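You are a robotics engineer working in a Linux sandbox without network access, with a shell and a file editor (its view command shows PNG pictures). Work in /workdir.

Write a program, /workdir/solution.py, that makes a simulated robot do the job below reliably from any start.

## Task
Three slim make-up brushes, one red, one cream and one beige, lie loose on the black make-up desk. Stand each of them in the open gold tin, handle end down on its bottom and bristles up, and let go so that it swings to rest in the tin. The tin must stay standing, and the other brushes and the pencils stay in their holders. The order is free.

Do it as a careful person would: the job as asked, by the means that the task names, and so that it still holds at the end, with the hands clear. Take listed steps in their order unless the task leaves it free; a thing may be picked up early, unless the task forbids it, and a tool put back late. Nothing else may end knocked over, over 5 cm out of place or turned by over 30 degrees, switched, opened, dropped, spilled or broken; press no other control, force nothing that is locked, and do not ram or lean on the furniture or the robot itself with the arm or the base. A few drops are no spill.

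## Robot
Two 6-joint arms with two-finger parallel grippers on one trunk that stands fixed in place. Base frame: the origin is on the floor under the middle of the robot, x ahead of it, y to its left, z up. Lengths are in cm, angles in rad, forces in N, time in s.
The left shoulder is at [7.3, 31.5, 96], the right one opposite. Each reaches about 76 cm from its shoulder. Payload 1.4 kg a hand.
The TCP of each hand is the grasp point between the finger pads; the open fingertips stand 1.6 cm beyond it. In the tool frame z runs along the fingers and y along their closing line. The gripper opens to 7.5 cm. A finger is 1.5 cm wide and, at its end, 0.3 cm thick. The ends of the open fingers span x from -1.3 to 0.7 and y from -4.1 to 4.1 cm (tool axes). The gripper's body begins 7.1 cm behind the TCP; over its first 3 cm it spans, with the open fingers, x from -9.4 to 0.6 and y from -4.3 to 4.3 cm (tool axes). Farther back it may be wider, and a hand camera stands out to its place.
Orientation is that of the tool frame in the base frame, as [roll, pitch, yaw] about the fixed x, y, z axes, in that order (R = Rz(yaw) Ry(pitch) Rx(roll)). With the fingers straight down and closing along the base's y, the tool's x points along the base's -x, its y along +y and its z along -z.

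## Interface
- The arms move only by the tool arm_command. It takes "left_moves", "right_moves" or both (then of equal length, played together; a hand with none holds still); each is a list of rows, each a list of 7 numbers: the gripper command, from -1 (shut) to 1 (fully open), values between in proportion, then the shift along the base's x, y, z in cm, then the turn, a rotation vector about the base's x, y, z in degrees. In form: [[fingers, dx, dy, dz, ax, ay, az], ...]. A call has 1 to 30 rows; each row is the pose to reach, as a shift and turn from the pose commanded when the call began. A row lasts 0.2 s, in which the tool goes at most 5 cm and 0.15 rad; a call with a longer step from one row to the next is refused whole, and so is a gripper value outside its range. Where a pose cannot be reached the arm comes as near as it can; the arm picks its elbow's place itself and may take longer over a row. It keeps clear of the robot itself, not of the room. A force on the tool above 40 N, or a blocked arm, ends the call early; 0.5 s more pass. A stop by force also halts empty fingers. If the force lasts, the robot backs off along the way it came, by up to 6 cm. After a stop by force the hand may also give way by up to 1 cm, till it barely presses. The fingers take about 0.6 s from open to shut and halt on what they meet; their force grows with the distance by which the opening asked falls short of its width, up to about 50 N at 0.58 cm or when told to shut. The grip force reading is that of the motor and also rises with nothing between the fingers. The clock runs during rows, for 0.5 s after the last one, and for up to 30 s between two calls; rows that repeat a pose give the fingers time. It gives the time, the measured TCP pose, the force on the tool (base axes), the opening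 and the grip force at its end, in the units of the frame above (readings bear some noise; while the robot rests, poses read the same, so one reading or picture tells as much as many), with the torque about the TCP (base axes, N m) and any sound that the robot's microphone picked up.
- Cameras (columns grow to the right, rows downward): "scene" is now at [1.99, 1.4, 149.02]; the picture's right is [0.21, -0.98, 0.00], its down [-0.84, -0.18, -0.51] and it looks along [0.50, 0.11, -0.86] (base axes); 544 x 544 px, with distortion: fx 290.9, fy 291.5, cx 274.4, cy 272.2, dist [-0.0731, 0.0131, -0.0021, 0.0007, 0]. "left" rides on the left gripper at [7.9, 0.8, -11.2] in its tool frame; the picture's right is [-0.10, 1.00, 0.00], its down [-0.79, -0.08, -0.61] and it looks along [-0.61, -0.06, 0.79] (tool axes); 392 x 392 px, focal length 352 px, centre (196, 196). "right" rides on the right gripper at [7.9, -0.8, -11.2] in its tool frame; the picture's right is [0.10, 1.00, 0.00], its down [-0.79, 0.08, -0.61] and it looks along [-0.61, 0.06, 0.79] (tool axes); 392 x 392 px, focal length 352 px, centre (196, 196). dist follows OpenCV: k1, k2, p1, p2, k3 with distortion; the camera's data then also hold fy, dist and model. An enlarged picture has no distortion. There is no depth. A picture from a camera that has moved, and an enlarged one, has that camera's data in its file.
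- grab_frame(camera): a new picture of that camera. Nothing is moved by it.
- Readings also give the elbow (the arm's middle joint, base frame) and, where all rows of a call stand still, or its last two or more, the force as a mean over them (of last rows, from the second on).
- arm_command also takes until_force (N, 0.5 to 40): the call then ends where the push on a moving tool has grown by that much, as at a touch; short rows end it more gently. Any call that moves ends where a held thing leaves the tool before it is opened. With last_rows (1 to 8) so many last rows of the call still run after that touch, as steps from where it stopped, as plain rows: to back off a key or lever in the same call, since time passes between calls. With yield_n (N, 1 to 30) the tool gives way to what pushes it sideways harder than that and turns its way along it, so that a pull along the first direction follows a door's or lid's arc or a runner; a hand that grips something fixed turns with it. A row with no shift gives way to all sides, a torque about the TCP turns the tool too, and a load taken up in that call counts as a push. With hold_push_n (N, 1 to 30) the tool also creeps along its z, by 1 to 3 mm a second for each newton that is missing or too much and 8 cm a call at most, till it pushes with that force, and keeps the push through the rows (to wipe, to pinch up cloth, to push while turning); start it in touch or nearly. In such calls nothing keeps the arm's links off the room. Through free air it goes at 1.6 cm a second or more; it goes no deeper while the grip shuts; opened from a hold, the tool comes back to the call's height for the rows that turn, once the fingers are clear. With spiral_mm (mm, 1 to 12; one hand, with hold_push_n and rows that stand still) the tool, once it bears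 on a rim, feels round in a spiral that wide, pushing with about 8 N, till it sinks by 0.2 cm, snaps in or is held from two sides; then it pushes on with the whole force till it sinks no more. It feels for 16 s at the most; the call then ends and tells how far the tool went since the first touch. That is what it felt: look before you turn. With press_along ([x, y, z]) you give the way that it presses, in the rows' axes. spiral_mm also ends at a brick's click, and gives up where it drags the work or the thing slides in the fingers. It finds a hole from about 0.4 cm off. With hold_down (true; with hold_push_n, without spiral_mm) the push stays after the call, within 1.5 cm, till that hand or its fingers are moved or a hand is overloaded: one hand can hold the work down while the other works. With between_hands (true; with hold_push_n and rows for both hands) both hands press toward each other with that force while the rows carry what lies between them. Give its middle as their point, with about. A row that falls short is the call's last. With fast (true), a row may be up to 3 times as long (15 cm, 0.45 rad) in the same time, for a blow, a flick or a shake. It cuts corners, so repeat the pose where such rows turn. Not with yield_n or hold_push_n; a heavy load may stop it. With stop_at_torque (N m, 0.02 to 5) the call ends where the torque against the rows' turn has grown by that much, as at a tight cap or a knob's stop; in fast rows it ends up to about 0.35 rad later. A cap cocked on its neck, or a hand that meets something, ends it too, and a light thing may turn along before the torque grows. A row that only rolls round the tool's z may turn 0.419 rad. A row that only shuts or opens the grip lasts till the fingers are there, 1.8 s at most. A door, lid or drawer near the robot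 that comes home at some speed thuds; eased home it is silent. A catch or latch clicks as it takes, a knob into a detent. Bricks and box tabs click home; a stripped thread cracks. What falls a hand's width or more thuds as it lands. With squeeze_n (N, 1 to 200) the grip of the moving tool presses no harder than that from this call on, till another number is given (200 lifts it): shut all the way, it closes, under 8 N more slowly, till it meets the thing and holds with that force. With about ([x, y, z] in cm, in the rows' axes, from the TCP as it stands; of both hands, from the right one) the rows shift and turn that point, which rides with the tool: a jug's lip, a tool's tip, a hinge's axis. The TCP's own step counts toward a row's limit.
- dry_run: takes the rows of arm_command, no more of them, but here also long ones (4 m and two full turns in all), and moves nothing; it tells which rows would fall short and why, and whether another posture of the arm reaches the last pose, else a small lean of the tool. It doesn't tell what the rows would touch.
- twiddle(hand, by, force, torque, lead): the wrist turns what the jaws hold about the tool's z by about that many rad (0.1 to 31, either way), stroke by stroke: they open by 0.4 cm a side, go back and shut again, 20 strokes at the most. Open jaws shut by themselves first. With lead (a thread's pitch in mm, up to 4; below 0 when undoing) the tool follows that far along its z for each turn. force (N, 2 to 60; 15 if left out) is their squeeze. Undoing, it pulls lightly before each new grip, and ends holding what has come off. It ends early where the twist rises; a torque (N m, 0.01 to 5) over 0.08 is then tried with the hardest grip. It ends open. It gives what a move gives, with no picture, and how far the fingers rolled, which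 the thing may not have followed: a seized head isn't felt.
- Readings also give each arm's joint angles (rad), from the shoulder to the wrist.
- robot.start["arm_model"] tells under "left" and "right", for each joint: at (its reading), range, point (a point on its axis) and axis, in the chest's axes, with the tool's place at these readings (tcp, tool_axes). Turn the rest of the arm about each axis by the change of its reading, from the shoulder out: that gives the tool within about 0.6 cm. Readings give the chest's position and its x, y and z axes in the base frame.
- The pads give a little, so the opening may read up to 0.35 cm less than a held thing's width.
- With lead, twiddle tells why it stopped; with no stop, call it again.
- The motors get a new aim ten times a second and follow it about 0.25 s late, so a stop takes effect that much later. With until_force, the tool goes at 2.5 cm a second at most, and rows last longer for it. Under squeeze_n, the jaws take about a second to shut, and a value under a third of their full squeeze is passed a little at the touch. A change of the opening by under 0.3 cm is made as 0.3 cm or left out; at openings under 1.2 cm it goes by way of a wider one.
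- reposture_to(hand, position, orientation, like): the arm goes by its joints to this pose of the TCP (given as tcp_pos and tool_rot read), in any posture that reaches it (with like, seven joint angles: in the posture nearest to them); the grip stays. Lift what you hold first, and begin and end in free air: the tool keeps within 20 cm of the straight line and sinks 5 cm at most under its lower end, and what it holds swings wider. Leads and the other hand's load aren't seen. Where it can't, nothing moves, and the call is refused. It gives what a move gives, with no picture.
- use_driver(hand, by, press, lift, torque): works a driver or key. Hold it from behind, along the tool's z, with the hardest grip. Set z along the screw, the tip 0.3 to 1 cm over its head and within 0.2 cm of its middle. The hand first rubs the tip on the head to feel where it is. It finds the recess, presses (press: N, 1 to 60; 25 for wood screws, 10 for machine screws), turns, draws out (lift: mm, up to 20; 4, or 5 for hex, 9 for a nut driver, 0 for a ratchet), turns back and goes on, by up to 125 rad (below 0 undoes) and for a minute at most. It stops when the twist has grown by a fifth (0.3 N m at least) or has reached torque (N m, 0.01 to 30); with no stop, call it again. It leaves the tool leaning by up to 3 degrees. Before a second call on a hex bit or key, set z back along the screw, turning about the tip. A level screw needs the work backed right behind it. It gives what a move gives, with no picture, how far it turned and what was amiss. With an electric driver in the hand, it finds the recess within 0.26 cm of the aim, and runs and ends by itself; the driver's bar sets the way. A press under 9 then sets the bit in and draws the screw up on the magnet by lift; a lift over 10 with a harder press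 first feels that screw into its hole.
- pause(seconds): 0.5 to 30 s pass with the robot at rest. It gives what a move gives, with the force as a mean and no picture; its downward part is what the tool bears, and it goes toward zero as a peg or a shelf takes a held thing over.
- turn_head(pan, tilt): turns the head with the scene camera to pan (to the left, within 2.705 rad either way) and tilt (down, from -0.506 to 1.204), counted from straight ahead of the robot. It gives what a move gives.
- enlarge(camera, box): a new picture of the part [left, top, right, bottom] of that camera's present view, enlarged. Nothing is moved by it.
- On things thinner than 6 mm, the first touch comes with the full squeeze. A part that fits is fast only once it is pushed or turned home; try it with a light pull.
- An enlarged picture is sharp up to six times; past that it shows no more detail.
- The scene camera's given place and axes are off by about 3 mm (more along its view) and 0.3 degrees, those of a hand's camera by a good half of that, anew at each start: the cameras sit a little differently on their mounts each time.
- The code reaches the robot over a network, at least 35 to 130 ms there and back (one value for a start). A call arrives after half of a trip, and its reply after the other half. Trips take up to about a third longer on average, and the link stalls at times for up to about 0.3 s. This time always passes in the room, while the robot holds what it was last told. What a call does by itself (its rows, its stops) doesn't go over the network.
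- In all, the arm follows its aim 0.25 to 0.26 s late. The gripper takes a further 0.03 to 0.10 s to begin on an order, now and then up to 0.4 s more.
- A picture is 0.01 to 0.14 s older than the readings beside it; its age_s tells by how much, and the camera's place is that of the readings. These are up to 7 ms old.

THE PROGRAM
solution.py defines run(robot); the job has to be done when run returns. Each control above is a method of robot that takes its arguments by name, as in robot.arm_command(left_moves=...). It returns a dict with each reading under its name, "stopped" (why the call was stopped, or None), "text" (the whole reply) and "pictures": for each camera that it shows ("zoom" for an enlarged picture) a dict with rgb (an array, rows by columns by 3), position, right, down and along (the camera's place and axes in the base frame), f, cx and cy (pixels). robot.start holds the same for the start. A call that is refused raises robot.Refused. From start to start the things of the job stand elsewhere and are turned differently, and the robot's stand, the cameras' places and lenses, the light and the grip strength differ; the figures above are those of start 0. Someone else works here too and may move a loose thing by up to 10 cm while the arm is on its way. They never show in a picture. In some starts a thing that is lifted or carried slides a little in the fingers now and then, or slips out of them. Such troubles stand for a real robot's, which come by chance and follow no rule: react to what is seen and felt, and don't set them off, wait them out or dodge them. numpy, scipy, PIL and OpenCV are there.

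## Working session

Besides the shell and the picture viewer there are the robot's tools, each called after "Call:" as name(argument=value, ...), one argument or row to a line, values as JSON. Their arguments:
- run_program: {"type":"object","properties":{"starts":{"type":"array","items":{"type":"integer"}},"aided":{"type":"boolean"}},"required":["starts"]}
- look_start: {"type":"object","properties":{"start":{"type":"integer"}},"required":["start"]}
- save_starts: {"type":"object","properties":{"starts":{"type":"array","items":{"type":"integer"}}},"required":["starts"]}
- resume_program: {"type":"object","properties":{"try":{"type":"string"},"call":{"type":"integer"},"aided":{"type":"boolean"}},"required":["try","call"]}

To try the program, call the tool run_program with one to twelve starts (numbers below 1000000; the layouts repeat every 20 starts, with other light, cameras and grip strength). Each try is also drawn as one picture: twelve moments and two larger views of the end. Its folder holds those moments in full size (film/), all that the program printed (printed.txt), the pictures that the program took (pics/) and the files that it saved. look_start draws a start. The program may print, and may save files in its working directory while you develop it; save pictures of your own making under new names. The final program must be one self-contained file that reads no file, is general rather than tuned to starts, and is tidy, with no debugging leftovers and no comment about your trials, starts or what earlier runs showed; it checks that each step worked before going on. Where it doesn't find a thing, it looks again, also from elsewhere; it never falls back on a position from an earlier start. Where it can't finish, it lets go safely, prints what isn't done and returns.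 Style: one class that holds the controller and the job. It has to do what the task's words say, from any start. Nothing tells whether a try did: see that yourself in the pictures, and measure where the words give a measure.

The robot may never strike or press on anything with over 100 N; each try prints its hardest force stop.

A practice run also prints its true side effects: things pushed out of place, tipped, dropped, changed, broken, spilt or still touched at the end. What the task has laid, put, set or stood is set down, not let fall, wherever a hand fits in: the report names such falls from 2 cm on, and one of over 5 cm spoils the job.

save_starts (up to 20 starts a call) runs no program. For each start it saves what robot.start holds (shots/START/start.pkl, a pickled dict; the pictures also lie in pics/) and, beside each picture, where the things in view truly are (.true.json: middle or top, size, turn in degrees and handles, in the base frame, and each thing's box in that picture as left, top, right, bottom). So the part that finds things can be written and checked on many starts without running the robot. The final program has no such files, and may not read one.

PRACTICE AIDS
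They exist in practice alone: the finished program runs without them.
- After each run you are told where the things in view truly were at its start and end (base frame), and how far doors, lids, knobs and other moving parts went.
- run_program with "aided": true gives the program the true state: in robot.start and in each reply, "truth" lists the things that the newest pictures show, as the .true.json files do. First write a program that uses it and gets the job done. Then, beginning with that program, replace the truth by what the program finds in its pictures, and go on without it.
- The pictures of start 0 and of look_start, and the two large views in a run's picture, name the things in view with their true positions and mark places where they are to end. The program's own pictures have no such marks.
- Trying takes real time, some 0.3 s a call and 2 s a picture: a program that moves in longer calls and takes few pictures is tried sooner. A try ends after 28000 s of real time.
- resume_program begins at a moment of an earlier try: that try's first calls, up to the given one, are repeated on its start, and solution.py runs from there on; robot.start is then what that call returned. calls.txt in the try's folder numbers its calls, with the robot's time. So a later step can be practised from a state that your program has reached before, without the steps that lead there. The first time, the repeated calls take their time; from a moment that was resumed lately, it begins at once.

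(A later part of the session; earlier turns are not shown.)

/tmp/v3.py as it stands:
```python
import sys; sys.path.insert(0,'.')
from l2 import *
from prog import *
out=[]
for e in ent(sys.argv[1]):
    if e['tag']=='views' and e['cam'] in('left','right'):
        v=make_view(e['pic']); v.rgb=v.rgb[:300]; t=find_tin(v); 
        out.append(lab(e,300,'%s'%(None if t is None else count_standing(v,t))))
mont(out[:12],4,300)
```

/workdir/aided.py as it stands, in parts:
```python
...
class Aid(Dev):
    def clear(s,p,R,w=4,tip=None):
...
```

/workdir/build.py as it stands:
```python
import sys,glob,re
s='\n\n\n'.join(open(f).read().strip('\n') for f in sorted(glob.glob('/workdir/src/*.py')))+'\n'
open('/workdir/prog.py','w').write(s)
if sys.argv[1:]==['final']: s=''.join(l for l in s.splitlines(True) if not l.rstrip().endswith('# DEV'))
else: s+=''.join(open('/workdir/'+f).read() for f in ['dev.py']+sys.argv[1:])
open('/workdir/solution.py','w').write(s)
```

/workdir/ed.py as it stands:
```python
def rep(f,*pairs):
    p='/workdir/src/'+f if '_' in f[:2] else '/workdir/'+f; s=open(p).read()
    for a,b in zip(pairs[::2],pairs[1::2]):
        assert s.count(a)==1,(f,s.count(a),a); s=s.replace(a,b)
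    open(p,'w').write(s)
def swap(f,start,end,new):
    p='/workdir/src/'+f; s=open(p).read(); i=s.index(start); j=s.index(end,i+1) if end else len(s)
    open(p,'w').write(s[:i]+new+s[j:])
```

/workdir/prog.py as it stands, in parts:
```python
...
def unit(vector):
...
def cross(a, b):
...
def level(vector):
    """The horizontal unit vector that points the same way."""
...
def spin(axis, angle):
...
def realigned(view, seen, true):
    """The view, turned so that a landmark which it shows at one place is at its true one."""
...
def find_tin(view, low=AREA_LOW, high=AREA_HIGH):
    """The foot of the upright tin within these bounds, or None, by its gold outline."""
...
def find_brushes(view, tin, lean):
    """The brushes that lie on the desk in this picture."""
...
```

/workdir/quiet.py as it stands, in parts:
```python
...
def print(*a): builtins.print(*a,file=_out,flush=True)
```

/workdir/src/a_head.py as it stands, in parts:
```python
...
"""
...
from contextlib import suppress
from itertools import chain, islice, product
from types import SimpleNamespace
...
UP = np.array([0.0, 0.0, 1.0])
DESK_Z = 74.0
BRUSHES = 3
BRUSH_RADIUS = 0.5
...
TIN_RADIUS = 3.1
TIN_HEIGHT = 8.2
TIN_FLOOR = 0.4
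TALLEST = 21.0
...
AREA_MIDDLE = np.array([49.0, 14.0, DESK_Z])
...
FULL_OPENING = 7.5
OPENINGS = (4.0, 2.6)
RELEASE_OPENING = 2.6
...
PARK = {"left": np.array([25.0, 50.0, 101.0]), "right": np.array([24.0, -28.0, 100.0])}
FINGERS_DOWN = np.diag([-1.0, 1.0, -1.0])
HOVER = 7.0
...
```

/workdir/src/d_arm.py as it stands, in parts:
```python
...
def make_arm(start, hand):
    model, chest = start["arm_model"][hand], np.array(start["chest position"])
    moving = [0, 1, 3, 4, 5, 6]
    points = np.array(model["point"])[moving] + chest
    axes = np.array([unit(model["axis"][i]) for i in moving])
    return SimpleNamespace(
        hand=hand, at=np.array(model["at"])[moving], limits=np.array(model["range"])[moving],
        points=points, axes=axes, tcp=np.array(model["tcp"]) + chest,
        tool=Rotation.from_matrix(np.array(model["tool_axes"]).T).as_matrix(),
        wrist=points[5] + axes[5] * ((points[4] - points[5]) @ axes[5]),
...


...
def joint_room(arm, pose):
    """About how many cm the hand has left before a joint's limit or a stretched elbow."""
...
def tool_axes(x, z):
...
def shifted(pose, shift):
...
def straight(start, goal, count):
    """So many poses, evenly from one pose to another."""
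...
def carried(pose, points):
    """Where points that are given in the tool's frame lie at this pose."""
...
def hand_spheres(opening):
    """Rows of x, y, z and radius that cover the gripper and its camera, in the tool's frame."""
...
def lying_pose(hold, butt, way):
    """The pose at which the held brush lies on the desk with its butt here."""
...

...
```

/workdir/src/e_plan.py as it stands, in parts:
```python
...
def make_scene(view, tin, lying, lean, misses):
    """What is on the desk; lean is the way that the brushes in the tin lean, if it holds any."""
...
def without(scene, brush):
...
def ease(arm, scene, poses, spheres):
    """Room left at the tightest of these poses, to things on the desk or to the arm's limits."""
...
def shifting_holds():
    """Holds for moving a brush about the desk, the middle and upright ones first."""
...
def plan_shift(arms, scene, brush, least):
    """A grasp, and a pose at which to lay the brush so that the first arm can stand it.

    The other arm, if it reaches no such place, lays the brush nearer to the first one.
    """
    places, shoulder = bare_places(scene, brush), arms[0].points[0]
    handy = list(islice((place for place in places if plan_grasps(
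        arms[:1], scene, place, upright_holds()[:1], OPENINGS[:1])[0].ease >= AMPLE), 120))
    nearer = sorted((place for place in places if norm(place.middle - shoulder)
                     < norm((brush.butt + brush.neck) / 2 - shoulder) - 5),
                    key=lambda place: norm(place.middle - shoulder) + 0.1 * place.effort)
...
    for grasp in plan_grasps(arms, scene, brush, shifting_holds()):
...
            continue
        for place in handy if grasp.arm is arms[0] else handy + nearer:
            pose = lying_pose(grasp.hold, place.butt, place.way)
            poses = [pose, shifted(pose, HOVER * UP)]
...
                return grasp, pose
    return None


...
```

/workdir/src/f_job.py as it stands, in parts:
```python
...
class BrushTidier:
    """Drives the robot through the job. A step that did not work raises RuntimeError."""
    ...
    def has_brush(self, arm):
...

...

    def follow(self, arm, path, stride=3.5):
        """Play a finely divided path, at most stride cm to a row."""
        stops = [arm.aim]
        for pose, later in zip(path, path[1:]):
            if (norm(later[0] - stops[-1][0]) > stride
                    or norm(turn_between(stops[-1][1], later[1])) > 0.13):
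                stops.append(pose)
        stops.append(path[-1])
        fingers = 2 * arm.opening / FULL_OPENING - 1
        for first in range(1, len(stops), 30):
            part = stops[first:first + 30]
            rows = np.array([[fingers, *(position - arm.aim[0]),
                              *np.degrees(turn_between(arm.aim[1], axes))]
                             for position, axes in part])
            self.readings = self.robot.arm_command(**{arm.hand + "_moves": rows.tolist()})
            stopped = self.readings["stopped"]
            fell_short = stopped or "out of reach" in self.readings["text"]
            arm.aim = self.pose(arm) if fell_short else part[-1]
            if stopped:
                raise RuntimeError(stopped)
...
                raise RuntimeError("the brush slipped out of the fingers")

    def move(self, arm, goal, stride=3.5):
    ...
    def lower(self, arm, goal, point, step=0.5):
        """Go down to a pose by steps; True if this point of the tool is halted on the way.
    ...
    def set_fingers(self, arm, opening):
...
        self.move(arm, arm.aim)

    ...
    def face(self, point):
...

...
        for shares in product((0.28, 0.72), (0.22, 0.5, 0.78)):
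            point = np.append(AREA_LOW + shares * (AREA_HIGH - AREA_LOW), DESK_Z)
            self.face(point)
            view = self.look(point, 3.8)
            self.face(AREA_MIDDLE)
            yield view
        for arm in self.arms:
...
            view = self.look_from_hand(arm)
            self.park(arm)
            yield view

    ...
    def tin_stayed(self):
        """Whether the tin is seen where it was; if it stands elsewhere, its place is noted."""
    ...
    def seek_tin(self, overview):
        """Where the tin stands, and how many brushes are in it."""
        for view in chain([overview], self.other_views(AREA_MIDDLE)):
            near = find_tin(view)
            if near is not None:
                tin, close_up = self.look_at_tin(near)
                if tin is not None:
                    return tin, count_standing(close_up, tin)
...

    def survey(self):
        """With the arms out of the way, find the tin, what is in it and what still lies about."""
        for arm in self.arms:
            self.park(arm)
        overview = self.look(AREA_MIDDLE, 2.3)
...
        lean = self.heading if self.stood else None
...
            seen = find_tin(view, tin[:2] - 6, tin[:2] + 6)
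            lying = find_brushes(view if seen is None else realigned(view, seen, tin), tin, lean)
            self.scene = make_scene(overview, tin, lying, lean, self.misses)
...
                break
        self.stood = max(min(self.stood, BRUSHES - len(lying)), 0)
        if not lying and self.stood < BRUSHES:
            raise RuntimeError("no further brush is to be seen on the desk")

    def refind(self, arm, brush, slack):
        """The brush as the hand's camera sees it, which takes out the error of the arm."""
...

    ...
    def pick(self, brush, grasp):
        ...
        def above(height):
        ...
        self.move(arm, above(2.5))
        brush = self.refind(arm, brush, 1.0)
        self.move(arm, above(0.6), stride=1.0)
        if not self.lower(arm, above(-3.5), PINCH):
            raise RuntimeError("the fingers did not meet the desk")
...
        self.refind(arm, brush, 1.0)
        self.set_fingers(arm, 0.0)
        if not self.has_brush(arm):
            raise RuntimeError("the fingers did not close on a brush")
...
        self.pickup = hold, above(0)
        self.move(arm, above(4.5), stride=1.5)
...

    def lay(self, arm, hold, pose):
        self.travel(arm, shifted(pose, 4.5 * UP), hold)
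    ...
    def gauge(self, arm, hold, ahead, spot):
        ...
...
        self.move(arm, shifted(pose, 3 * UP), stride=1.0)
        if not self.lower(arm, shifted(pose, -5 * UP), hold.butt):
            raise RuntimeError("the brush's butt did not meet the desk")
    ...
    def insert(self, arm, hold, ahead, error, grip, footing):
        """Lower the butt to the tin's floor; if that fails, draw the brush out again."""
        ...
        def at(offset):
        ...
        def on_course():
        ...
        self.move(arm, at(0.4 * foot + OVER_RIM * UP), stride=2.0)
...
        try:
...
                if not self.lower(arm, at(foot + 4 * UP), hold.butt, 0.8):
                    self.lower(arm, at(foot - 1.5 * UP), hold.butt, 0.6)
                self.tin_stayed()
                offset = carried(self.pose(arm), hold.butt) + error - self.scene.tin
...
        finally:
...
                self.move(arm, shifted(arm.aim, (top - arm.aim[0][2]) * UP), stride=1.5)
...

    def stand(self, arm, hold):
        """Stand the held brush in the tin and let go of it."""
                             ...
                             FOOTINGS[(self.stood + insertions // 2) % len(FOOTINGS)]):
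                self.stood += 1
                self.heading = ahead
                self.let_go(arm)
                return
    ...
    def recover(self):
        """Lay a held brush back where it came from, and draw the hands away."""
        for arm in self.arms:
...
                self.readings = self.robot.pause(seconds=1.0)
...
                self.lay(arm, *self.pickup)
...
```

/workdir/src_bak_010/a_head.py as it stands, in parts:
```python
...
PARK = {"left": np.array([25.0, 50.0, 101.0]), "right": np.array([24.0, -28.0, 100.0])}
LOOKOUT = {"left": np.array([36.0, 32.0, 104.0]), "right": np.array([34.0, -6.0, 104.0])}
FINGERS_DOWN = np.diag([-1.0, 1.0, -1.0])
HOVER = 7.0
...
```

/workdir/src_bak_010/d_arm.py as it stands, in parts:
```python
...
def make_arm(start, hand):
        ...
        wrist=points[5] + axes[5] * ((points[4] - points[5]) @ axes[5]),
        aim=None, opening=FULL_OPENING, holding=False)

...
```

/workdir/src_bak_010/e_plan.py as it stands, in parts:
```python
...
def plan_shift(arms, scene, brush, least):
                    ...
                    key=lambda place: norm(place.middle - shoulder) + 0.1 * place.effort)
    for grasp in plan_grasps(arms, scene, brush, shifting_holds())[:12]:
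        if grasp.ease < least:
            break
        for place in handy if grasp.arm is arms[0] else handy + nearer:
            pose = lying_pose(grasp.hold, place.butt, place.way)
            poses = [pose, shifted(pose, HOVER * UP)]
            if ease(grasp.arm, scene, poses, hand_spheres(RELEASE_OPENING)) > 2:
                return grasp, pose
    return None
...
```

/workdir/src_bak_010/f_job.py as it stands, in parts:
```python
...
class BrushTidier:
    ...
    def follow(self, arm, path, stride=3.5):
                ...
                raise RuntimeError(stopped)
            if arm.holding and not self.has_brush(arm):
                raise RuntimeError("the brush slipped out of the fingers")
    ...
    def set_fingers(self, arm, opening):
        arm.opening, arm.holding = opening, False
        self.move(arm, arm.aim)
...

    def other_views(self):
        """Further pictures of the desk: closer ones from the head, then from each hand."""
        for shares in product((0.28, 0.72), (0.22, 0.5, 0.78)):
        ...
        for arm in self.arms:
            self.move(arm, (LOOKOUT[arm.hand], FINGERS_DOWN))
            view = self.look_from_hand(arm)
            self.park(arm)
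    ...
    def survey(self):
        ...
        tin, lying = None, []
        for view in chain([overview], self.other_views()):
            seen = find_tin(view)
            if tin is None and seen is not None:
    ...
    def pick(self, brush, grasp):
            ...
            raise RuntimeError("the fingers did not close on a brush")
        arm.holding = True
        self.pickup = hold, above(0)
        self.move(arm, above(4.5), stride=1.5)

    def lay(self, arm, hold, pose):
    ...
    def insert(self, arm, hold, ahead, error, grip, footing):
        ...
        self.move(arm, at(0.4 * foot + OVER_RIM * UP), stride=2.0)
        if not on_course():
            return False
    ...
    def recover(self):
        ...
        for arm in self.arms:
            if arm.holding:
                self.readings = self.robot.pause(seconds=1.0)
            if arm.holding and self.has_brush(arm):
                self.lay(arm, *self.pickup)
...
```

```bash
cd /workdir && python - <<'E'
from ed import *
rep('a_head.py','''LOOKOUT = {"left": np.array([36.0, 32.0, 104.0]), "right": np.array([34.0, -6.0, 104.0])}
''','')
rep('d_arm.py','aim=None, opening=FULL_OPENING, holding=False)','aim=None, opening=FULL_OPENING, held_width=None)')
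open('src/d_arm.py','a').write('''

def lookout_pose(arm, point):
    """A pose high over the desk from which the hand's camera sees this point past the fingers."""
    ahead = level(point - arm.points[0])
    side = cross(UP, ahead)
    position = np.append(arm.points[0][:2], DESK_Z + TALLEST + 8) + 35 * ahead
    fingers = spin(side, 0.3) @ unit(point - position)
    return position, tool_axes(cross(side, fingers), fingers)
''')
rep('e_plan.py','''    for grasp in plan_grasps(arms, scene, brush, shifting_holds())[:12]:
        if grasp.ease < least:
            break
        for place in handy if grasp.arm is arms[0] else handy + nearer:
            pose = lying_pose(grasp.hold, place.butt, place.way)
            poses = [pose, shifted(pose, HOVER * UP)]
            if ease(grasp.arm, scene, poses, hand_spheres(RELEASE_OPENING)) > 2:
''','''    tried = Counter()
    for grasp in plan_grasps(arms, scene, brush, shifting_holds()):
        tried[grasp.arm.hand] += 1
        if grasp.ease < least or tried[grasp.arm.hand] > 12:
            continue
        for place in handy if grasp.arm is arms[0] else handy + nearer:
            pose = lying_pose(grasp.hold, place.butt, place.way)
            poses = [pose, shifted(pose, HOVER * UP)]
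            if ease(grasp.arm, scene, poses, hand_spheres(RELEASE_OPENING)) > max(least + 0.4, 1):
''')
rep('a_head.py','from contextlib import suppress\n','from collections import Counter\nfrom contextlib import suppress\n')
rep('f_job.py',
'''    def follow(self''','''    def check_grip(self, arm):
        if self.readings[arm.hand + "_width"] < arm.held_width - 0.07:
            raise RuntimeError("the brush is slipping from the fingertips")

    def follow(self''',
'if arm.holding and not self.has_brush(arm):','if arm.held_width and not self.has_brush(arm):',
'arm.opening, arm.holding = opening, False','arm.opening, arm.held_width = opening, None',
'''    def other_views(self):
        """Further pictures of the desk: closer ones from the head, then from each hand."""''',
'''    def other_views(self, focus):
        """Further pictures: closer ones of all the desk, then one of this point from each hand."""''',
'''            self.move(arm, (LOOKOUT[arm.hand], FINGERS_DOWN))
''','''            arm.opening = FULL_OPENING
            self.move(arm, lookout_pose(arm, focus))
''',
'''self.other_views()):
            near =''','''self.other_views(AREA_MIDDLE)):
            near =''',
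'''        self.refind(arm, brush, 1.0)
        self.set_fingers(arm, 0.0)
''','''        self.move(arm, shifted(arm.aim, -0.4 * UP))
        self.refind(arm, brush, 1.0)
        self.set_fingers(arm, 0.0)
''',
'''        arm.holding = True
        self.pickup = hold, above(0)
        self.move(arm, above(4.5), stride=1.5)
''','''        arm.held_width = self.readings[arm.hand + "_width"]
        self.pickup = hold, above(0)
        self.move(arm, above(4.5), stride=1.5)
        self.check_grip(arm)
''',
'''        self.move(arm, shifted(pose, 3 * UP), stride=1.0)
''','''        self.check_grip(arm)
        self.move(arm, shifted(pose, 3 * UP), stride=1.0)
''',
'''                self.heading = ahead
''','''                self.stood += 1
                self.heading = ahead
''',
'''            if arm.holding:
                self.readings''','''            if arm.held_width:
                self.readings''',
'if arm.holding and self.has_brush(arm):','if arm.held_width and self.has_brush(arm):',
'''                if arm.holding:
''','''                if arm.held_width:
''')
swap('f_job.py','        tin, self.stood = self.seek_tin','    def refind(self','''        tin, standing = self.seek_tin(overview)
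        # In the tin, one brush may hide another.
        self.stood = min(max(self.stood, standing), standing + 1)
        lean = self.heading if self.stood else None
        for view in chain([overview], self.other_views(tin + 4 * level(tin - overview.eye))):
            seen = find_tin(view, tin[:2] - 6, tin[:2] + 6)
            lying = find_brushes(view if seen is None else realigned(view, seen, tin), tin, lean)
            self.scene = make_scene(overview, tin, lying, lean, self.misses)
            if lying or standing >= BRUSHES:
                break
        self.stood = max(min(self.stood, BRUSHES - len(lying)), 0)
        if not lying and self.stood < BRUSHES:
            raise RuntimeError("no further brush is to be seen on the desk")

''')
swap('f_job.py','        if not on_course():','    def stand(self','''        top, seated = arm.aim[0][2], False
        mouth = 0.4 * foot + (TIN_HEIGHT - 2.2) * UP
        try:
            if on_course() and not self.lower(arm, at(mouth), hold.butt, 0.8) and on_course():
                if not self.lower(arm, at(foot + 4 * UP), hold.butt, 0.8):
                    self.lower(arm, at(foot - 1.5 * UP), hold.butt, 0.6)
                self.tin_stayed()
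                offset = carried(self.pose(arm), hold.butt) + error - self.scene.tin
                seated = offset[2] < TIN_FLOOR + 0.8 and norm(offset[:2]) < TIN_RADIUS
        finally:
            if self.has_brush(arm) and not seated:
                self.move(arm, shifted(arm.aim, (top - arm.aim[0][2]) * UP), stride=1.5)
        return seated

''')
E
grep -n holding src/*; cat > xb.py <<'E'

# injected: right arm preferred for shifts; hand lookouts; one refused insertion; one lay-back from upright
_pg=plan_grasps
def plan_grasps(arms,scene,brush,holds,openings=OPENINGS):
    g=_pg(arms,scene,brush,holds,openings)
    for x in g:
        if x.arm.hand=='right' and len(arms)==2 and x.ease>0.9: x.ease=2
    return sorted(g,key=lambda x:not(x.arm.hand=='right' and x.ease>0.9)) if len(arms)==2 else g
def _views(self):
    _STACK.append('views'); tin=self.scene.tin
    for view in self.other_views(tin+4*level(tin)):
        s2=find_tin(view,tin[:2]-6,tin[:2]+6)
        find_brushes(view if s2 is None else realigned(view,s2,tin),tin,self.scene.lean)
    _STACK.pop()
_sv=BrushTidier.survey; _seen=set()
def _survey(self):
    _sv(self)
    if self.stood in (0,3) and self.stood not in _seen: _seen.add(self.stood); _views(self)
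BrushTidier.survey=_survey
_C=Counter(); _psh=profile_shift; _cg=BrushTidier.check_grip
def profile_shift(a,b):
    _C['p']+=1
    return 1.0 if _C['p']==4 else _psh(a,b)
def _check(self,arm):
    if _STACK[-1]=='gauge':
        _C['g']+=1
        if _C['g']==4: raise RuntimeError('INJECTED')
    _cg(self,arm)
BrushTidier.check_grip=_check
E
python build.py xb.py && python - <<'E'
import pickle,sys; sys.path.insert(0,'.')
from prog import *
st=pickle.load(open('shots/0/start.pkl','rb')); arms=[make_arm(st,h) for h in('left','right')]
for a in arms:
    print([round(min(joint_room(a,p) for p in straight((PARK[a.hand],FINGERS_DOWN),lookout_pose(a,np.array([x,y,74.])),20)),1) for x in(45,55,65,78) for y in(-5,14,42)])
E
```

```text
[np.float64(1.1), np.float64(-2.7), np.float64(-3.7), np.float64(1.1), np.float64(1.1), np.float64(1.1), np.float64(1.1), np.float64(1.1), np.float64(1.1), np.float64(1.1), np.float64(1.1), np.float64(1.1)]
[np.float64(-0.3), np.float64(1.5), np.float64(1.5), np.float64(1.5), np.float64(1.5), np.float64(1.5), np.float64(1.5), np.float64(1.5), np.float64(1.5), np.float64(1.5), np.float64(1.5), np.float64(1.5)]
```

```bash
cd /workdir && python - <<'E'
from ed import *
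swap('d_arm.py','    ahead = level(point - arm.points[0])','    fingers = spin','''    foot = np.append(arm.points[0][:2], DESK_Z)
    ahead = level(point - foot)
    side = cross(UP, ahead)
    position = foot + min(norm(point - foot) - 14, 35) * ahead + (TALLEST + 8) * UP
''')
E
python build.py xb.py && python - <<'E'
import pickle,sys; sys.path.insert(0,'.')
from prog import *
st=pickle.load(open('shots/0/start.pkl','rb')); arms=[make_arm(st,h) for h in('left','right')]
for a in arms:
    print([float(round(min(joint_room(a,p) for p in straight((PARK[a.hand],FINGERS_DOWN),lookout_pose(a,np.array([x,y,74.])),20)),1)) for x in(45,55,65,78) for y in(-5,14,42)])
E
```

```text
[1.1, 1.1, 1.1, 1.1, 1.1, 1.1, 1.1, 1.1, 1.1, 1.1, 1.1, 1.1]
[1.5, 1.5, 1.5, 1.5, 1.5, 1.5, 1.5, 1.5, 1.5, 1.5, 1.5, 1.5]
```

Call:
run_program(
  starts=[61,66,70,73],
  aided=true,
)

```text
start 61: the program ran to its end; ended at 421 s after 373 calls; force stops 0; side effects: none; picture: runs/012_start61/film.png
truly, at the start (base frame, cm): blending brush middle [51.1, 24.2, 74.5], turned 0.0 degrees; gold tin top [65.2, 12.0, 74.4], turned 162.0 degrees; brow brush middle [52.0, 4.0, 74.5], turned 0.0 degrees; eyeshadow brush middle [44.6, 13.4, 74.5], turned 0.0 degrees; foundation cap middle [44.9, -14.1, 83.0], turned 8.0 degrees; perfume cap middle [41.2, -19.2, 78.6], turned 20.0 degrees; foundation bottle middle [44.9, -14.1, 78.3], turned 8.0 degrees; perfume bottle middle [41.2, -19.2, 75.9], turned 20.0 degrees; face mist bottle middle [45.4, -25.6, 79.9], turned -8.0 degrees; kabuki brush middle [51.2, -21.7, 77.5], turned 0.0 degrees; lash glue box middle [56.8, -15.5, 75.0], turned 5.0 degrees; powder brush middle [66.0, -0.7, 82.7], turned 2.0 degrees; blotting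 paper pack middle [48.4, -30.4, 74.2], turned 28.0 degrees; powder compact lid middle [44.1, -34.2, 75.4], turned to -0.0 degrees (shut 0.0, open 125.0); powder compact middle [44.1, -34.2, 74.5], turned 10.0 degrees; cheek brush middle [69.4, -1.0, 81.2], turned 0.0 degrees
truly, at the end (base frame, cm): blending brush middle [67.7, 11.4, 82.3], turned 86.0 degrees; gold tin top [65.5, 12.0, 74.4], turned 162.0 degrees; brow brush middle [66.9, 10.7, 81.8], turned 49.0 degrees; eyeshadow brush middle [67.6, 12.5, 82.2], turned 32.0 degrees; face mist pump middle [45.4, -25.6, 87.3], slid to -0.0 (shut 0.0, open 0.5); perfume cap middle [41.2, -19.2, 78.6], turned 20.0 degrees; face mist bottle middle [45.4, -25.6, 79.9], turned -8.0 degrees; foundation cap middle [44.9, -14.1, 83.0], turned 8.0 degrees; blush brush middle [49.3, 63.2, 82.7], turned -1.0 degrees; perfume bottle middle [41.2, -19.2, 75.9], turned 20.0 degrees; powder compact lid middle [44.1, -34.2, 75.4], turned to -0.0 degrees (shut 0.0, open 125.0); powder compact middle [44.1, -34.2, 74.5], turned 10.0 degrees; foundation bottle middle [44.9, -14.1, 78.3], turned 8.0 degrees; eyeshadow palette lid middle [38.1, 71.3, 75.4], turned to -0.0 degrees (shut 0.0, open 125.0); contour brush middle [55.6, 58.5, 82.2], turned 2.0 degrees; kabuki brush middle [51.2, -21.7, 77.5], turned 0.0 degrees
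truly, parts that move: powder compact lid turns from 0 (shut) to 125 (open) degrees: -0 at the start, -0 to -0 on the way, -0 at the end; eyeshadow palette lid turns from 0 (shut) to 125 (open) degrees: -0 at the start, -0 to -0 on the way, -0 at the end; face mist pump slides from 0 (shut) to 5 (open) mm: -0 at the start, -0 to -0 on the way, -0 at the end; string light button slides from 0 (shut) to 3 (open) mm: -0 at the start, -0 to -0 on the way, -0 at the end; bulb mirror button slides from 0 (shut) to 3 (open) mm: -0 at the start, -0 to -0 on the way, -0 at the end; far tower top drawer slides from 0 (shut) to 270 (open) mm: 0 at the start, 0 to 0 on the way, 0 at the end
Setback: the brush does not lie where it was seen.
Setback: stopped in row 1 (right hand): the held thing left the tool; the commanded pose is now the measured one.
Setback: stopped in row 4 (right hand): the held thing left the tool; the commanded pose is now the measured one.
Setback: the fingers did not close on a brush.
Setback: INJECTED.
All three brushes stand in the tin.

start 66: the program ran to its end; ended at 367 s after 349 calls; force stops 0; side effects: none; picture: runs/012_start66/film.png
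truly, at the start (base frame, cm): blending brush middle [46.1, 24.2, 74.5], turned 0.0 degrees; brow brush middle [47.0, 4.0, 74.5], turned 0.0 degrees; eyeshadow brush middle [39.6, 13.4, 74.5], turned 0.0 degrees; foundation cap middle [39.9, -14.1, 83.0], turned 8.0 degrees; foundation bottle middle [39.9, -14.1, 78.3], turned 8.0 degrees; perfume cap middle [36.2, -19.2, 78.6], turned 20.0 degrees; perfume bottle middle [36.2, -19.2, 75.9], turned 20.0 degrees; face mist pump middle [40.4, -25.6, 87.3], slid to -0.0 (shut 0.0, open 0.5); face mist bottle middle [40.4, -25.6, 79.9], turned -8.0 degrees; body balm jar lid middle [51.3, 45.4, 80.5], turned 0.0 degrees; kabuki brush middle [46.2, -21.7, 77.5], turned 0.0 degrees; powder tin middle [53.4, 13.8, 78.1], turned -46.0 degrees; body balm jar middle [51.3, 45.4, 77.6], turned 0.0 degrees; lash glue box middle [51.8, -15.5, 75.0], turned 5.0 degrees; lipstick cap middle [48.8, -26.1, 79.4], turned 0.0 degrees; contour brush middle [50.6, 58.5, 82.2], turned 2.0 degrees
truly, at the end (base frame, cm): blending brush middle [55.7, 13.3, 82.4], turned 112.0 degrees; brow brush middle [54.4, 11.8, 82.0], turned 57.0 degrees; eyeshadow brush middle [55.0, 12.5, 81.9], turned 66.0 degrees; face mist pump middle [40.4, -25.6, 87.3], slid to -0.0 (shut 0.0, open 0.5); perfume cap middle [36.2, -19.2, 78.6], turned 20.0 degrees; face mist bottle middle [40.4, -25.6, 79.9], turned -8.0 degrees; foundation cap middle [39.9, -14.1, 83.0], turned 8.0 degrees; perfume bottle middle [36.2, -19.2, 75.9], turned 20.0 degrees; blush brush middle [44.3, 63.2, 82.7], turned -1.0 degrees; powder compact lid middle [39.1, -34.2, 75.4], turned to -0.0 degrees (shut 0.0, open 125.0); powder compact middle [39.1, -34.2, 74.5], turned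 10.0 degrees; foundation bottle middle [39.9, -14.1, 78.3], turned 8.0 degrees; kabuki brush middle [46.2, -21.7, 77.5], turned 0.0 degrees; lipstick cap middle [48.8, -26.1, 79.4], turned 0.0 degrees; mascara wand middle [52.2, -26.0, 81.9], turned 0.0 degrees; blotting paper pack middle [43.4, -30.4, 74.2], turned 28.0 degrees
truly, parts that move: face mist pump slides from 0 (shut) to 5 (open) mm: -0 at the start, -0 to -0 on the way, -0 at the end; powder compact lid turns from 0 (shut) to 125 (open) degrees: -0 at the start, -0 to -0 on the way, -0 at the end; string light button slides from 0 (shut) to 3 (open) mm: -0 at the start, -0 to -0 on the way, -0 at the end; bulb mirror button slides from 0 (shut) to 3 (open) mm: -0 at the start, -0 to -0 on the way, -0 at the end; far tower top drawer slides from 0 (shut) to 270 (open) mm: 0 at the start, 0 to 0 on the way, 0 at the end
Setback: stopped in row 4 (right hand): the held thing left the tool; the commanded pose is now the measured one.
Setback: the brush does not lie where it was seen.
Setback: INJECTED.
All three brushes stand in the tin.

start 70: the program ran to its end; ended at 341 s after 334 calls; force stops 0; side effects: none; picture: runs/012_start70/film.png
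truly, at the start (base frame, cm): blending brush middle [46.1, 24.2, 74.5], turned 0.0 degrees; gold tin top [56.3, 29.0, 74.4], turned -151.0 degrees; brow brush middle [47.0, 4.0, 74.5], turned 0.0 degrees; eyeshadow brush middle [39.6, 13.4, 74.5], turned 0.0 degrees; foundation cap middle [39.9, -14.1, 83.0], turned 8.0 degrees; foundation bottle middle [39.9, -14.1, 78.3], turned 8.0 degrees; perfume cap middle [36.2, -19.2, 78.6], turned 20.0 degrees; perfume bottle middle [36.2, -19.2, 75.9], turned 20.0 degrees; face mist pump middle [40.4, -25.6, 87.3], slid to -0.0 (shut 0.0, open 0.5); face mist bottle middle [40.4, -25.6, 79.9], turned -8.0 degrees; string light button middle [1.1, 47.2, 109.2], slid to -0.0 (shut 0.0, open 0.3); kabuki brush middle [46.2, -21.7, 77.5], turned 0.0 degrees; powder brush middle [61.0, -0.7, 82.7], turned 2.0 degrees; lash glue box middle [51.8, -15.5, 75.0], turned 5.0 degrees; powder tin middle [56.3, 29.0, 78.1], turned -151.0 degrees; brow pen middle [61.5, -6.1, 81.8], turned -4.0 degrees
truly, at the end (base frame, cm): blending brush middle [58.8, 30.3, 82.6], turned -100.0 degrees; gold tin top [56.8, 29.0, 74.4], turned -151.0 degrees; brow brush middle [58.6, 28.4, 81.8], turned -113.0 degrees; eyeshadow brush middle [58.7, 29.4, 81.9], turned 97.0 degrees; face mist pump middle [40.4, -25.6, 87.3], slid to -0.0 (shut 0.0, open 0.5); perfume cap middle [36.2, -19.2, 78.6], turned 20.0 degrees; face mist bottle middle [40.4, -25.6, 79.9], turned -8.0 degrees; foundation cap middle [39.9, -14.1, 83.0], turned 8.0 degrees; blush brush middle [44.3, 63.2, 82.7], turned -1.0 degrees; perfume bottle middle [36.2, -19.2, 75.9], turned 20.0 degrees; powder compact lid middle [39.1, -34.2, 75.4], turned to -0.0 degrees (shut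 0.0, open 125.0); powder compact middle [39.1, -34.2, 74.5], turned 10.0 degrees; foundation bottle middle [39.9, -14.1, 78.3], turned 8.0 degrees; contour brush middle [50.6, 58.5, 82.2], turned 2.0 degrees; kabuki brush middle [46.2, -21.7, 77.5], turned 0.0 degrees; lipstick cap middle [48.8, -26.1, 79.4], turned 0.0 degrees
truly, parts that move: face mist pump slides from 0 (shut) to 5 (open) mm: -0 at the start, -0 to -0 on the way, -0 at the end; string light button slides from 0 (shut) to 3 (open) mm: -0 at the start, -0 to -0 on the way, -0 at the end; powder compact lid turns from 0 (shut) to 125 (open) degrees: -0 at the start, -0 to -0 on the way, -0 at the end; eyeshadow palette lid turns from 0 (shut) to 125 (open) degrees: -0 at the start, -0 to -0 on the way, -0 at the end; bulb mirror button slides from 0 (shut) to 3 (open) mm: -0 at the start, -0 to -0 on the way, -0 at the end
Setback: the brush is not under the hand.
Setback: the fingers did not close on a brush.
Setback: INJECTED.
All three brushes stand in the tin.

start 73: the program ran to its end; ended at 329 s after 317 calls; force stops 0; side effects: none; picture: runs/012_start73/film.png
truly, at the start (base frame, cm): blending brush middle [46.1, 24.2, 74.5], turned 0.0 degrees; gold tin top [62.1, 11.6, 74.4], turned 156.0 degrees; brow brush middle [47.0, 4.0, 74.5], turned 0.0 degrees; eyeshadow brush middle [39.6, 13.4, 74.5], turned 0.0 degrees; foundation cap middle [39.9, -14.1, 83.0], turned 8.0 degrees; foundation bottle middle [39.9, -14.1, 78.3], turned 8.0 degrees; perfume cap middle [36.2, -19.2, 78.6], turned 20.0 degrees; perfume bottle middle [36.2, -19.2, 75.9], turned 20.0 degrees; face mist pump middle [40.4, -25.6, 87.3], slid to -0.0 (shut 0.0, open 0.5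); face mist bottle middle [40.4, -25.6, 79.9], turned -8.0 degrees; kabuki brush middle [46.2, -21.7, 77.5], turned 0.0 degrees; lash glue box middle [51.8, -15.5, 75.0], turned 5.0 degrees; lipstick cap middle [48.8, -26.1, 79.4], turned 0.0 degrees; body balm jar lid middle [51.3, 45.4, 80.5], turned 0.0 degrees; mascara middle [52.2, -26.0, 79.2], turned 0.0 degrees; string light button middle [1.1, 47.2, 109.2], slid to -0.0 (shut 0.0, open 0.3)
truly, at the end (base frame, cm): blending brush middle [64.8, 12.0, 82.6], turned 94.0 degrees; gold tin top [62.4, 11.6, 74.4], turned 156.0 degrees; brow brush middle [63.8, 10.3, 81.8], turned 70.0 degrees; eyeshadow brush middle [64.3, 11.1, 81.9], turned 90.0 degrees; face mist pump middle [40.4, -25.6, 87.3], slid to -0.0 (shut 0.0, open 0.5); string light button middle [1.1, 47.2, 109.2], slid to -0.0 (shut 0.0, open 0.3); perfume cap middle [36.2, -19.2, 78.6], turned 20.0 degrees; face mist bottle middle [40.4, -25.6, 79.9], turned -8.0 degrees; foundation cap middle [39.9, -14.1, 83.0], turned 8.0 degrees; blush brush middle [44.3, 63.2, 82.7], turned -1.0 degrees; perfume bottle middle [36.2, -19.2, 75.9], turned 20.0 degrees; powder compact lid middle [39.1, -34.2, 75.4], turned to -0.0 degrees (shut 0.0, open 125.0); powder compact middle [39.1, -34.2, 74.5], turned 10.0 degrees; foundation bottle middle [39.9, -14.1, 78.3], turned 8.0 degrees; kabuki brush middle [46.2, -21.7, 77.5], turned 0.0 degrees; lipstick cap middle [48.8, -26.1, 79.4], turned 0.0 degrees
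truly, parts that move: face mist pump slides from 0 (shut) to 5 (open) mm: -0 at the start, -0 to -0 on the way, -0 at the end; string light button slides from 0 (shut) to 3 (open) mm: -0 at the start, -0 to -0 on the way, -0 at the end; powder compact lid turns from 0 (shut) to 125 (open) degrees: -0 at the start, -0 to -0 on the way, -0 at the end; bulb mirror button slides from 0 (shut) to 3 (open) mm: -0 at the start, -0 to -0 on the way, -0 at the end
Setback: the brush is not under the hand.
Setback: INJECTED.
All three brushes stand in the tin.
```

```bash
cd /workdir && cat > /tmp/k.py <<'E'
import re,glob,sys
for f in sorted(sum((glob.glob('runs/%s/out.txt'%p) for p in sys.argv[1:]),[])):
    L=open(f).read().split('\n'); print(f)
    mv=lambda l: re.match(r'  #(\d+) [\d.]+ (?:left|right) \d+ (\[.*?\]) (\[.*?\]) ([\d.]+)',l)
    for i,l in enumerate(L):
        if l.startswith('> pick'): h=re.search(r"'hand': '(.).*'along': ([\d.]+), 'tilt': (-?\d+), 'facing': (-?1).*'opening': ([\d.]+), 'ease': ([\d.]+)",l).groups()
        if l.startswith('! pick'): print('      ',h[0],l[20:70])
        if l.startswith('LAGS pick'):
            n=[mv(x) for x in L[i-2:i+9] if mv(x)]
            print('  ',' '.join(h),l[15:],'#'+n[0][1],' '.join('%s F%s w%s'%(m[2].replace(' ',''),eval(m[3])[2],m[4]) for m in n[:3]))
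E
python /tmp/k.py '012*' | cut -c1-230
```

```text
runs/012_start61/out.txt
       l 'the brush does not lie where it was seen')
   l 11.5 22 1 4.0 2.48 [0.79 0.63 0.93 1.4 ] #59 [51.22,21.48,76.09] F4.5 w4.0 [51.24,21.51,76.07] F5.4 w4.0 [51.23,21.55,76.06] F5.3 w0.85
   r 6 30 -1 4.0 2 [0.87 1.38] #111 [46.39,10.58,76.65] F4.5 w4.0 [46.39,10.59,76.62] F6.6 w4.0 [46.23,10.75,76.25] F4.3 w0.81
   l 11.5 17 1 4.0 2.67 [0.64 0.62 0.89 1.36] #131 [44.46,10.64,76.04] F4.2 w4.03 [44.46,10.64,76.01] F5.8 w4.02 [44.51,10.69,76.02] F6.3 w0.83
   r 4 30 -1 4.0 2 [0.9  1.38] #209 [52.2,9.34,76.65] F3.6 w4.0 [52.19,9.37,76.64] F7.3 w4.0 [52.09,9.47,76.29] F4.2 w0.81
   r 6 30 -1 4.0 2 [0.93 1.43] #227 [48.13,11.82,76.7] F4.4 w4.0 [48.17,11.86,76.7] F4.4 w4.0 [48.59,12.23,76.17] F3.0 w0.0
       r 'the fingers did not close on a brush')
   l 8 -20 1 4.0 2.59 [0.43 0.54 0.78 1.24] #243 [52.79,9.34,75.66] F6.6 w4.02 [52.8,9.33,75.66] F7.0 w4.02 [53.01,9.28,75.67] F5.4 w0.83
   l 12.5 22 1 4.0 3.0 [0.27 0.44 0.92 1.42] #266 [46.59,10.02,76.11] F5.5 w4.02 [46.6,10.01,76.09] F7.3 w4.02 [46.55,9.96,76.1] F7.3 w0.83
   l 12.5 22 1 4.0 1.95 [0.07 0.44 0.93 1.43] #291 [46.96,10.38,76.12] F5.3 w4.04 [46.97,10.38,76.11] F6.4 w4.04 [46.94,10.4,76.11] F6.8 w0.83
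runs/012_start66/out.txt
   l 12.5 22 1 4.0 2.99 [0.64 0.62 0.56 0.56 0.95 1.39] #52 [38.89,7.97,75.05] F5.2 w4.0 [38.9,8.02,75.0] F6.1 w4.0 [39.4,7.88,74.98] F5.3 w0.86
   l 8 0 -1 4.0 3.0 [0.63 0.58 0.89 1.37] #101 [47.07,25.27,75.98] F6.1 w4.03 [47.06,25.26,75.92] F6.9 w4.0 [47.99,25.23,75.86] F6.0 w0.83
   l 12.5 22 1 4.0 3.0 [0.41 0.44 0.46 0.87 1.34] #125 [42.71,19.28,75.51] F5.7 w4.03 [42.72,19.33,75.48] F7.5 w4.0 [43.42,18.89,75.38] F6.4 w0.83
   r 4 20 -1 2.6 2 [1.2  1.69] #195 [46.63,9.36,77.08] F5.6 w2.59 [46.59,9.4,77.03] F7.2 w2.59 [46.67,9.45,76.96] F6.0 w0.8
   r 10 10 -1 4.0 2 [0.98 1.45] #212 [39.82,8.63,76.96] F4.1 w4.0 [39.84,8.61,76.93] F5.5 w4.0 [39.9,8.72,76.78] F4.4 w0.8
       l 'the brush does not lie where it was seen')
   l 12.5 22 1 4.0 3.0 [0.88 0.8  0.86 0.85 0.97 1.43] #244 [37.84,11.51,75.09] F3.8 w4.03 [37.84,11.54,75.04] F5.4 w4.03 [38.45,11.46,74.94] F6.7 w0.83
   l 12.5 22 1 4.0 1.95 [0.93 0.88 0.86 0.82 0.94 1.4 ] #273 [36.61,11.59,75.06] F5.3 w4.03 [36.6,11.6,75.04] F5.0 w4.03 [37.23,11.5,74.94] F5.1 w0.83
runs/012_start70/out.txt
   l 12.5 22 1 4.0 2.96 [0.53 0.46 0.4  0.45 0.95 1.41] #52 [39.06,8.01,75.07] F6.1 w4.0 [39.05,7.97,75.02] F8.3 w4.0 [39.01,7.97,75.02] F6.1 w0.85
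       l 'the brush is not under the hand')
   l 12.5 22 1 4.0 3.0 [0.39 0.35 0.32 0.57 1.01 1.47] #113 [36.88,23.68,75.13] F8.8 w4.0 [36.89,23.67,75.09] F10.6 w4.0 [37.07,23.65,75.07] F9.0 w0.85
   r 4 20 -1 4.0 2 [0.87 0.84 0.89 1.38] #185 [47.46,5.87,75.76] F3.9 w4.0 [47.46,5.87,75.76] F6.2 w4.0 [47.98,6.2,75.43] F2.5 w0.0
       r 'the fingers did not close on a brush')
   r 4 30 -1 4.0 2 [0.97 1.02 0.88 1.35] #201 [52.72,5.45,75.59] F3.6 w4.0 [52.7,5.47,75.57] F6.3 w4.0 [52.64,5.53,75.22] F3.6 w0.8
   l 12.5 22 1 4.0 3.0 [0.57 0.55 0.52 0.64 1.1  1.55] #227 [39.97,8.44,75.21] F6.8 w4.0 [39.99,8.48,75.18] F8.0 w4.0 [40.12,8.4,75.21] F5.9 w0.85
   l 12.5 22 1 4.0 1.95 [0.68 0.49 0.59 0.68 1.15 1.6 ] #256 [40.18,8.82,75.26] F6.3 w4.0 [40.2,8.84,75.22] F7.6 w4.0 [40.57,8.61,75.19] F6.0 w0.85
runs/012_start73/out.txt
       l 'the brush is not under the hand')
   l 12.5 22 1 4.0 3.0 [0.39 0.46 0.47 0.95 1.4 ] #60 [34.97,10.82,75.57] F7.8 w3.99 [35.02,10.84,75.54] F8.7 w3.99 [34.51,10.92,75.49] F8.0 w0.84
   l 12.5 22 1 4.0 3.0 [0.51 0.43 0.5  0.85 1.33] #113 [46.38,20.12,75.5] F4.6 w4.03 [46.38,20.11,75.46] F5.7 w4.03 [45.89,20.28,75.41] F7.2 w0.84
   r 4 20 -1 4.0 2 [0.9  1.21] #187 [46.71,8.57,76.61] F4.0 w3.99 [46.72,8.56,76.59] F5.4 w3.99 [46.57,8.64,76.27] F2.3 w0.8
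   l 12.5 22 1 4.0 2.33 [0.54 0.59 0.59 1.02 1.52] #210 [37.94,5.83,75.69] F5.0 w4.03 [37.94,5.81,75.66] F6.8 w4.03 [37.59,5.92,75.58] F6.6 w0.84
   l 12.5 17 1 4.0 1.95 [0.43 0.61 0.58 0.99 1.46] #237 [38.21,6.34,75.63] F6.7 w4.03 [38.2,6.23,75.61] F5.8 w4.03 [37.75,6.34,75.56] F6.1 w0.84
```

```bash
cd /workdir && python - <<'E'
from ed import *
rep('f_job.py','''        self.move(arm, shifted(arm.aim, -0.4 * UP))
        self.refind(arm, brush, 1.0)
''','''        self.refind(arm, brush, 1.0)
        # A hand that is not quite level rests on one fingertip: let it settle as they draw in.
        self.set_fingers(arm, 4 * BRUSH_RADIUS - 0.3)
        self.move(arm, shifted(arm.aim, -0.5 * UP))
''')
E
cat > xc.py <<'E'

# injected: repeated right-hand picks
def _tidy(self):
    self.face(AREA_MIDDLE); arm=self.arms[1]; res=[]
    for k in range(7):
        try:
            self.survey(); self.misses.clear()
            b=min(self.scene.lying,key=lambda b:b.butt[1]+b.neck[1])
            G=[g for g in plan_grasps([arm],without(self.scene,b),b,shifting_holds(),OPENINGS[:1]) if g.ease>0.6]
            g=G[(k*3)%len(G)]
            self.pick(b,g); self.lay(arm,*self.pickup); res.append('ok')
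        except RuntimeError as e:
            res.append(str(e)[:30]); self.recover()
        except ZeroDivisionError: break
    builtins.print(res)
BrushTidier.tidy=_tidy
E
python build.py xc.py; python /tmp/v3.py '012*'
```

```text
(no output)
```

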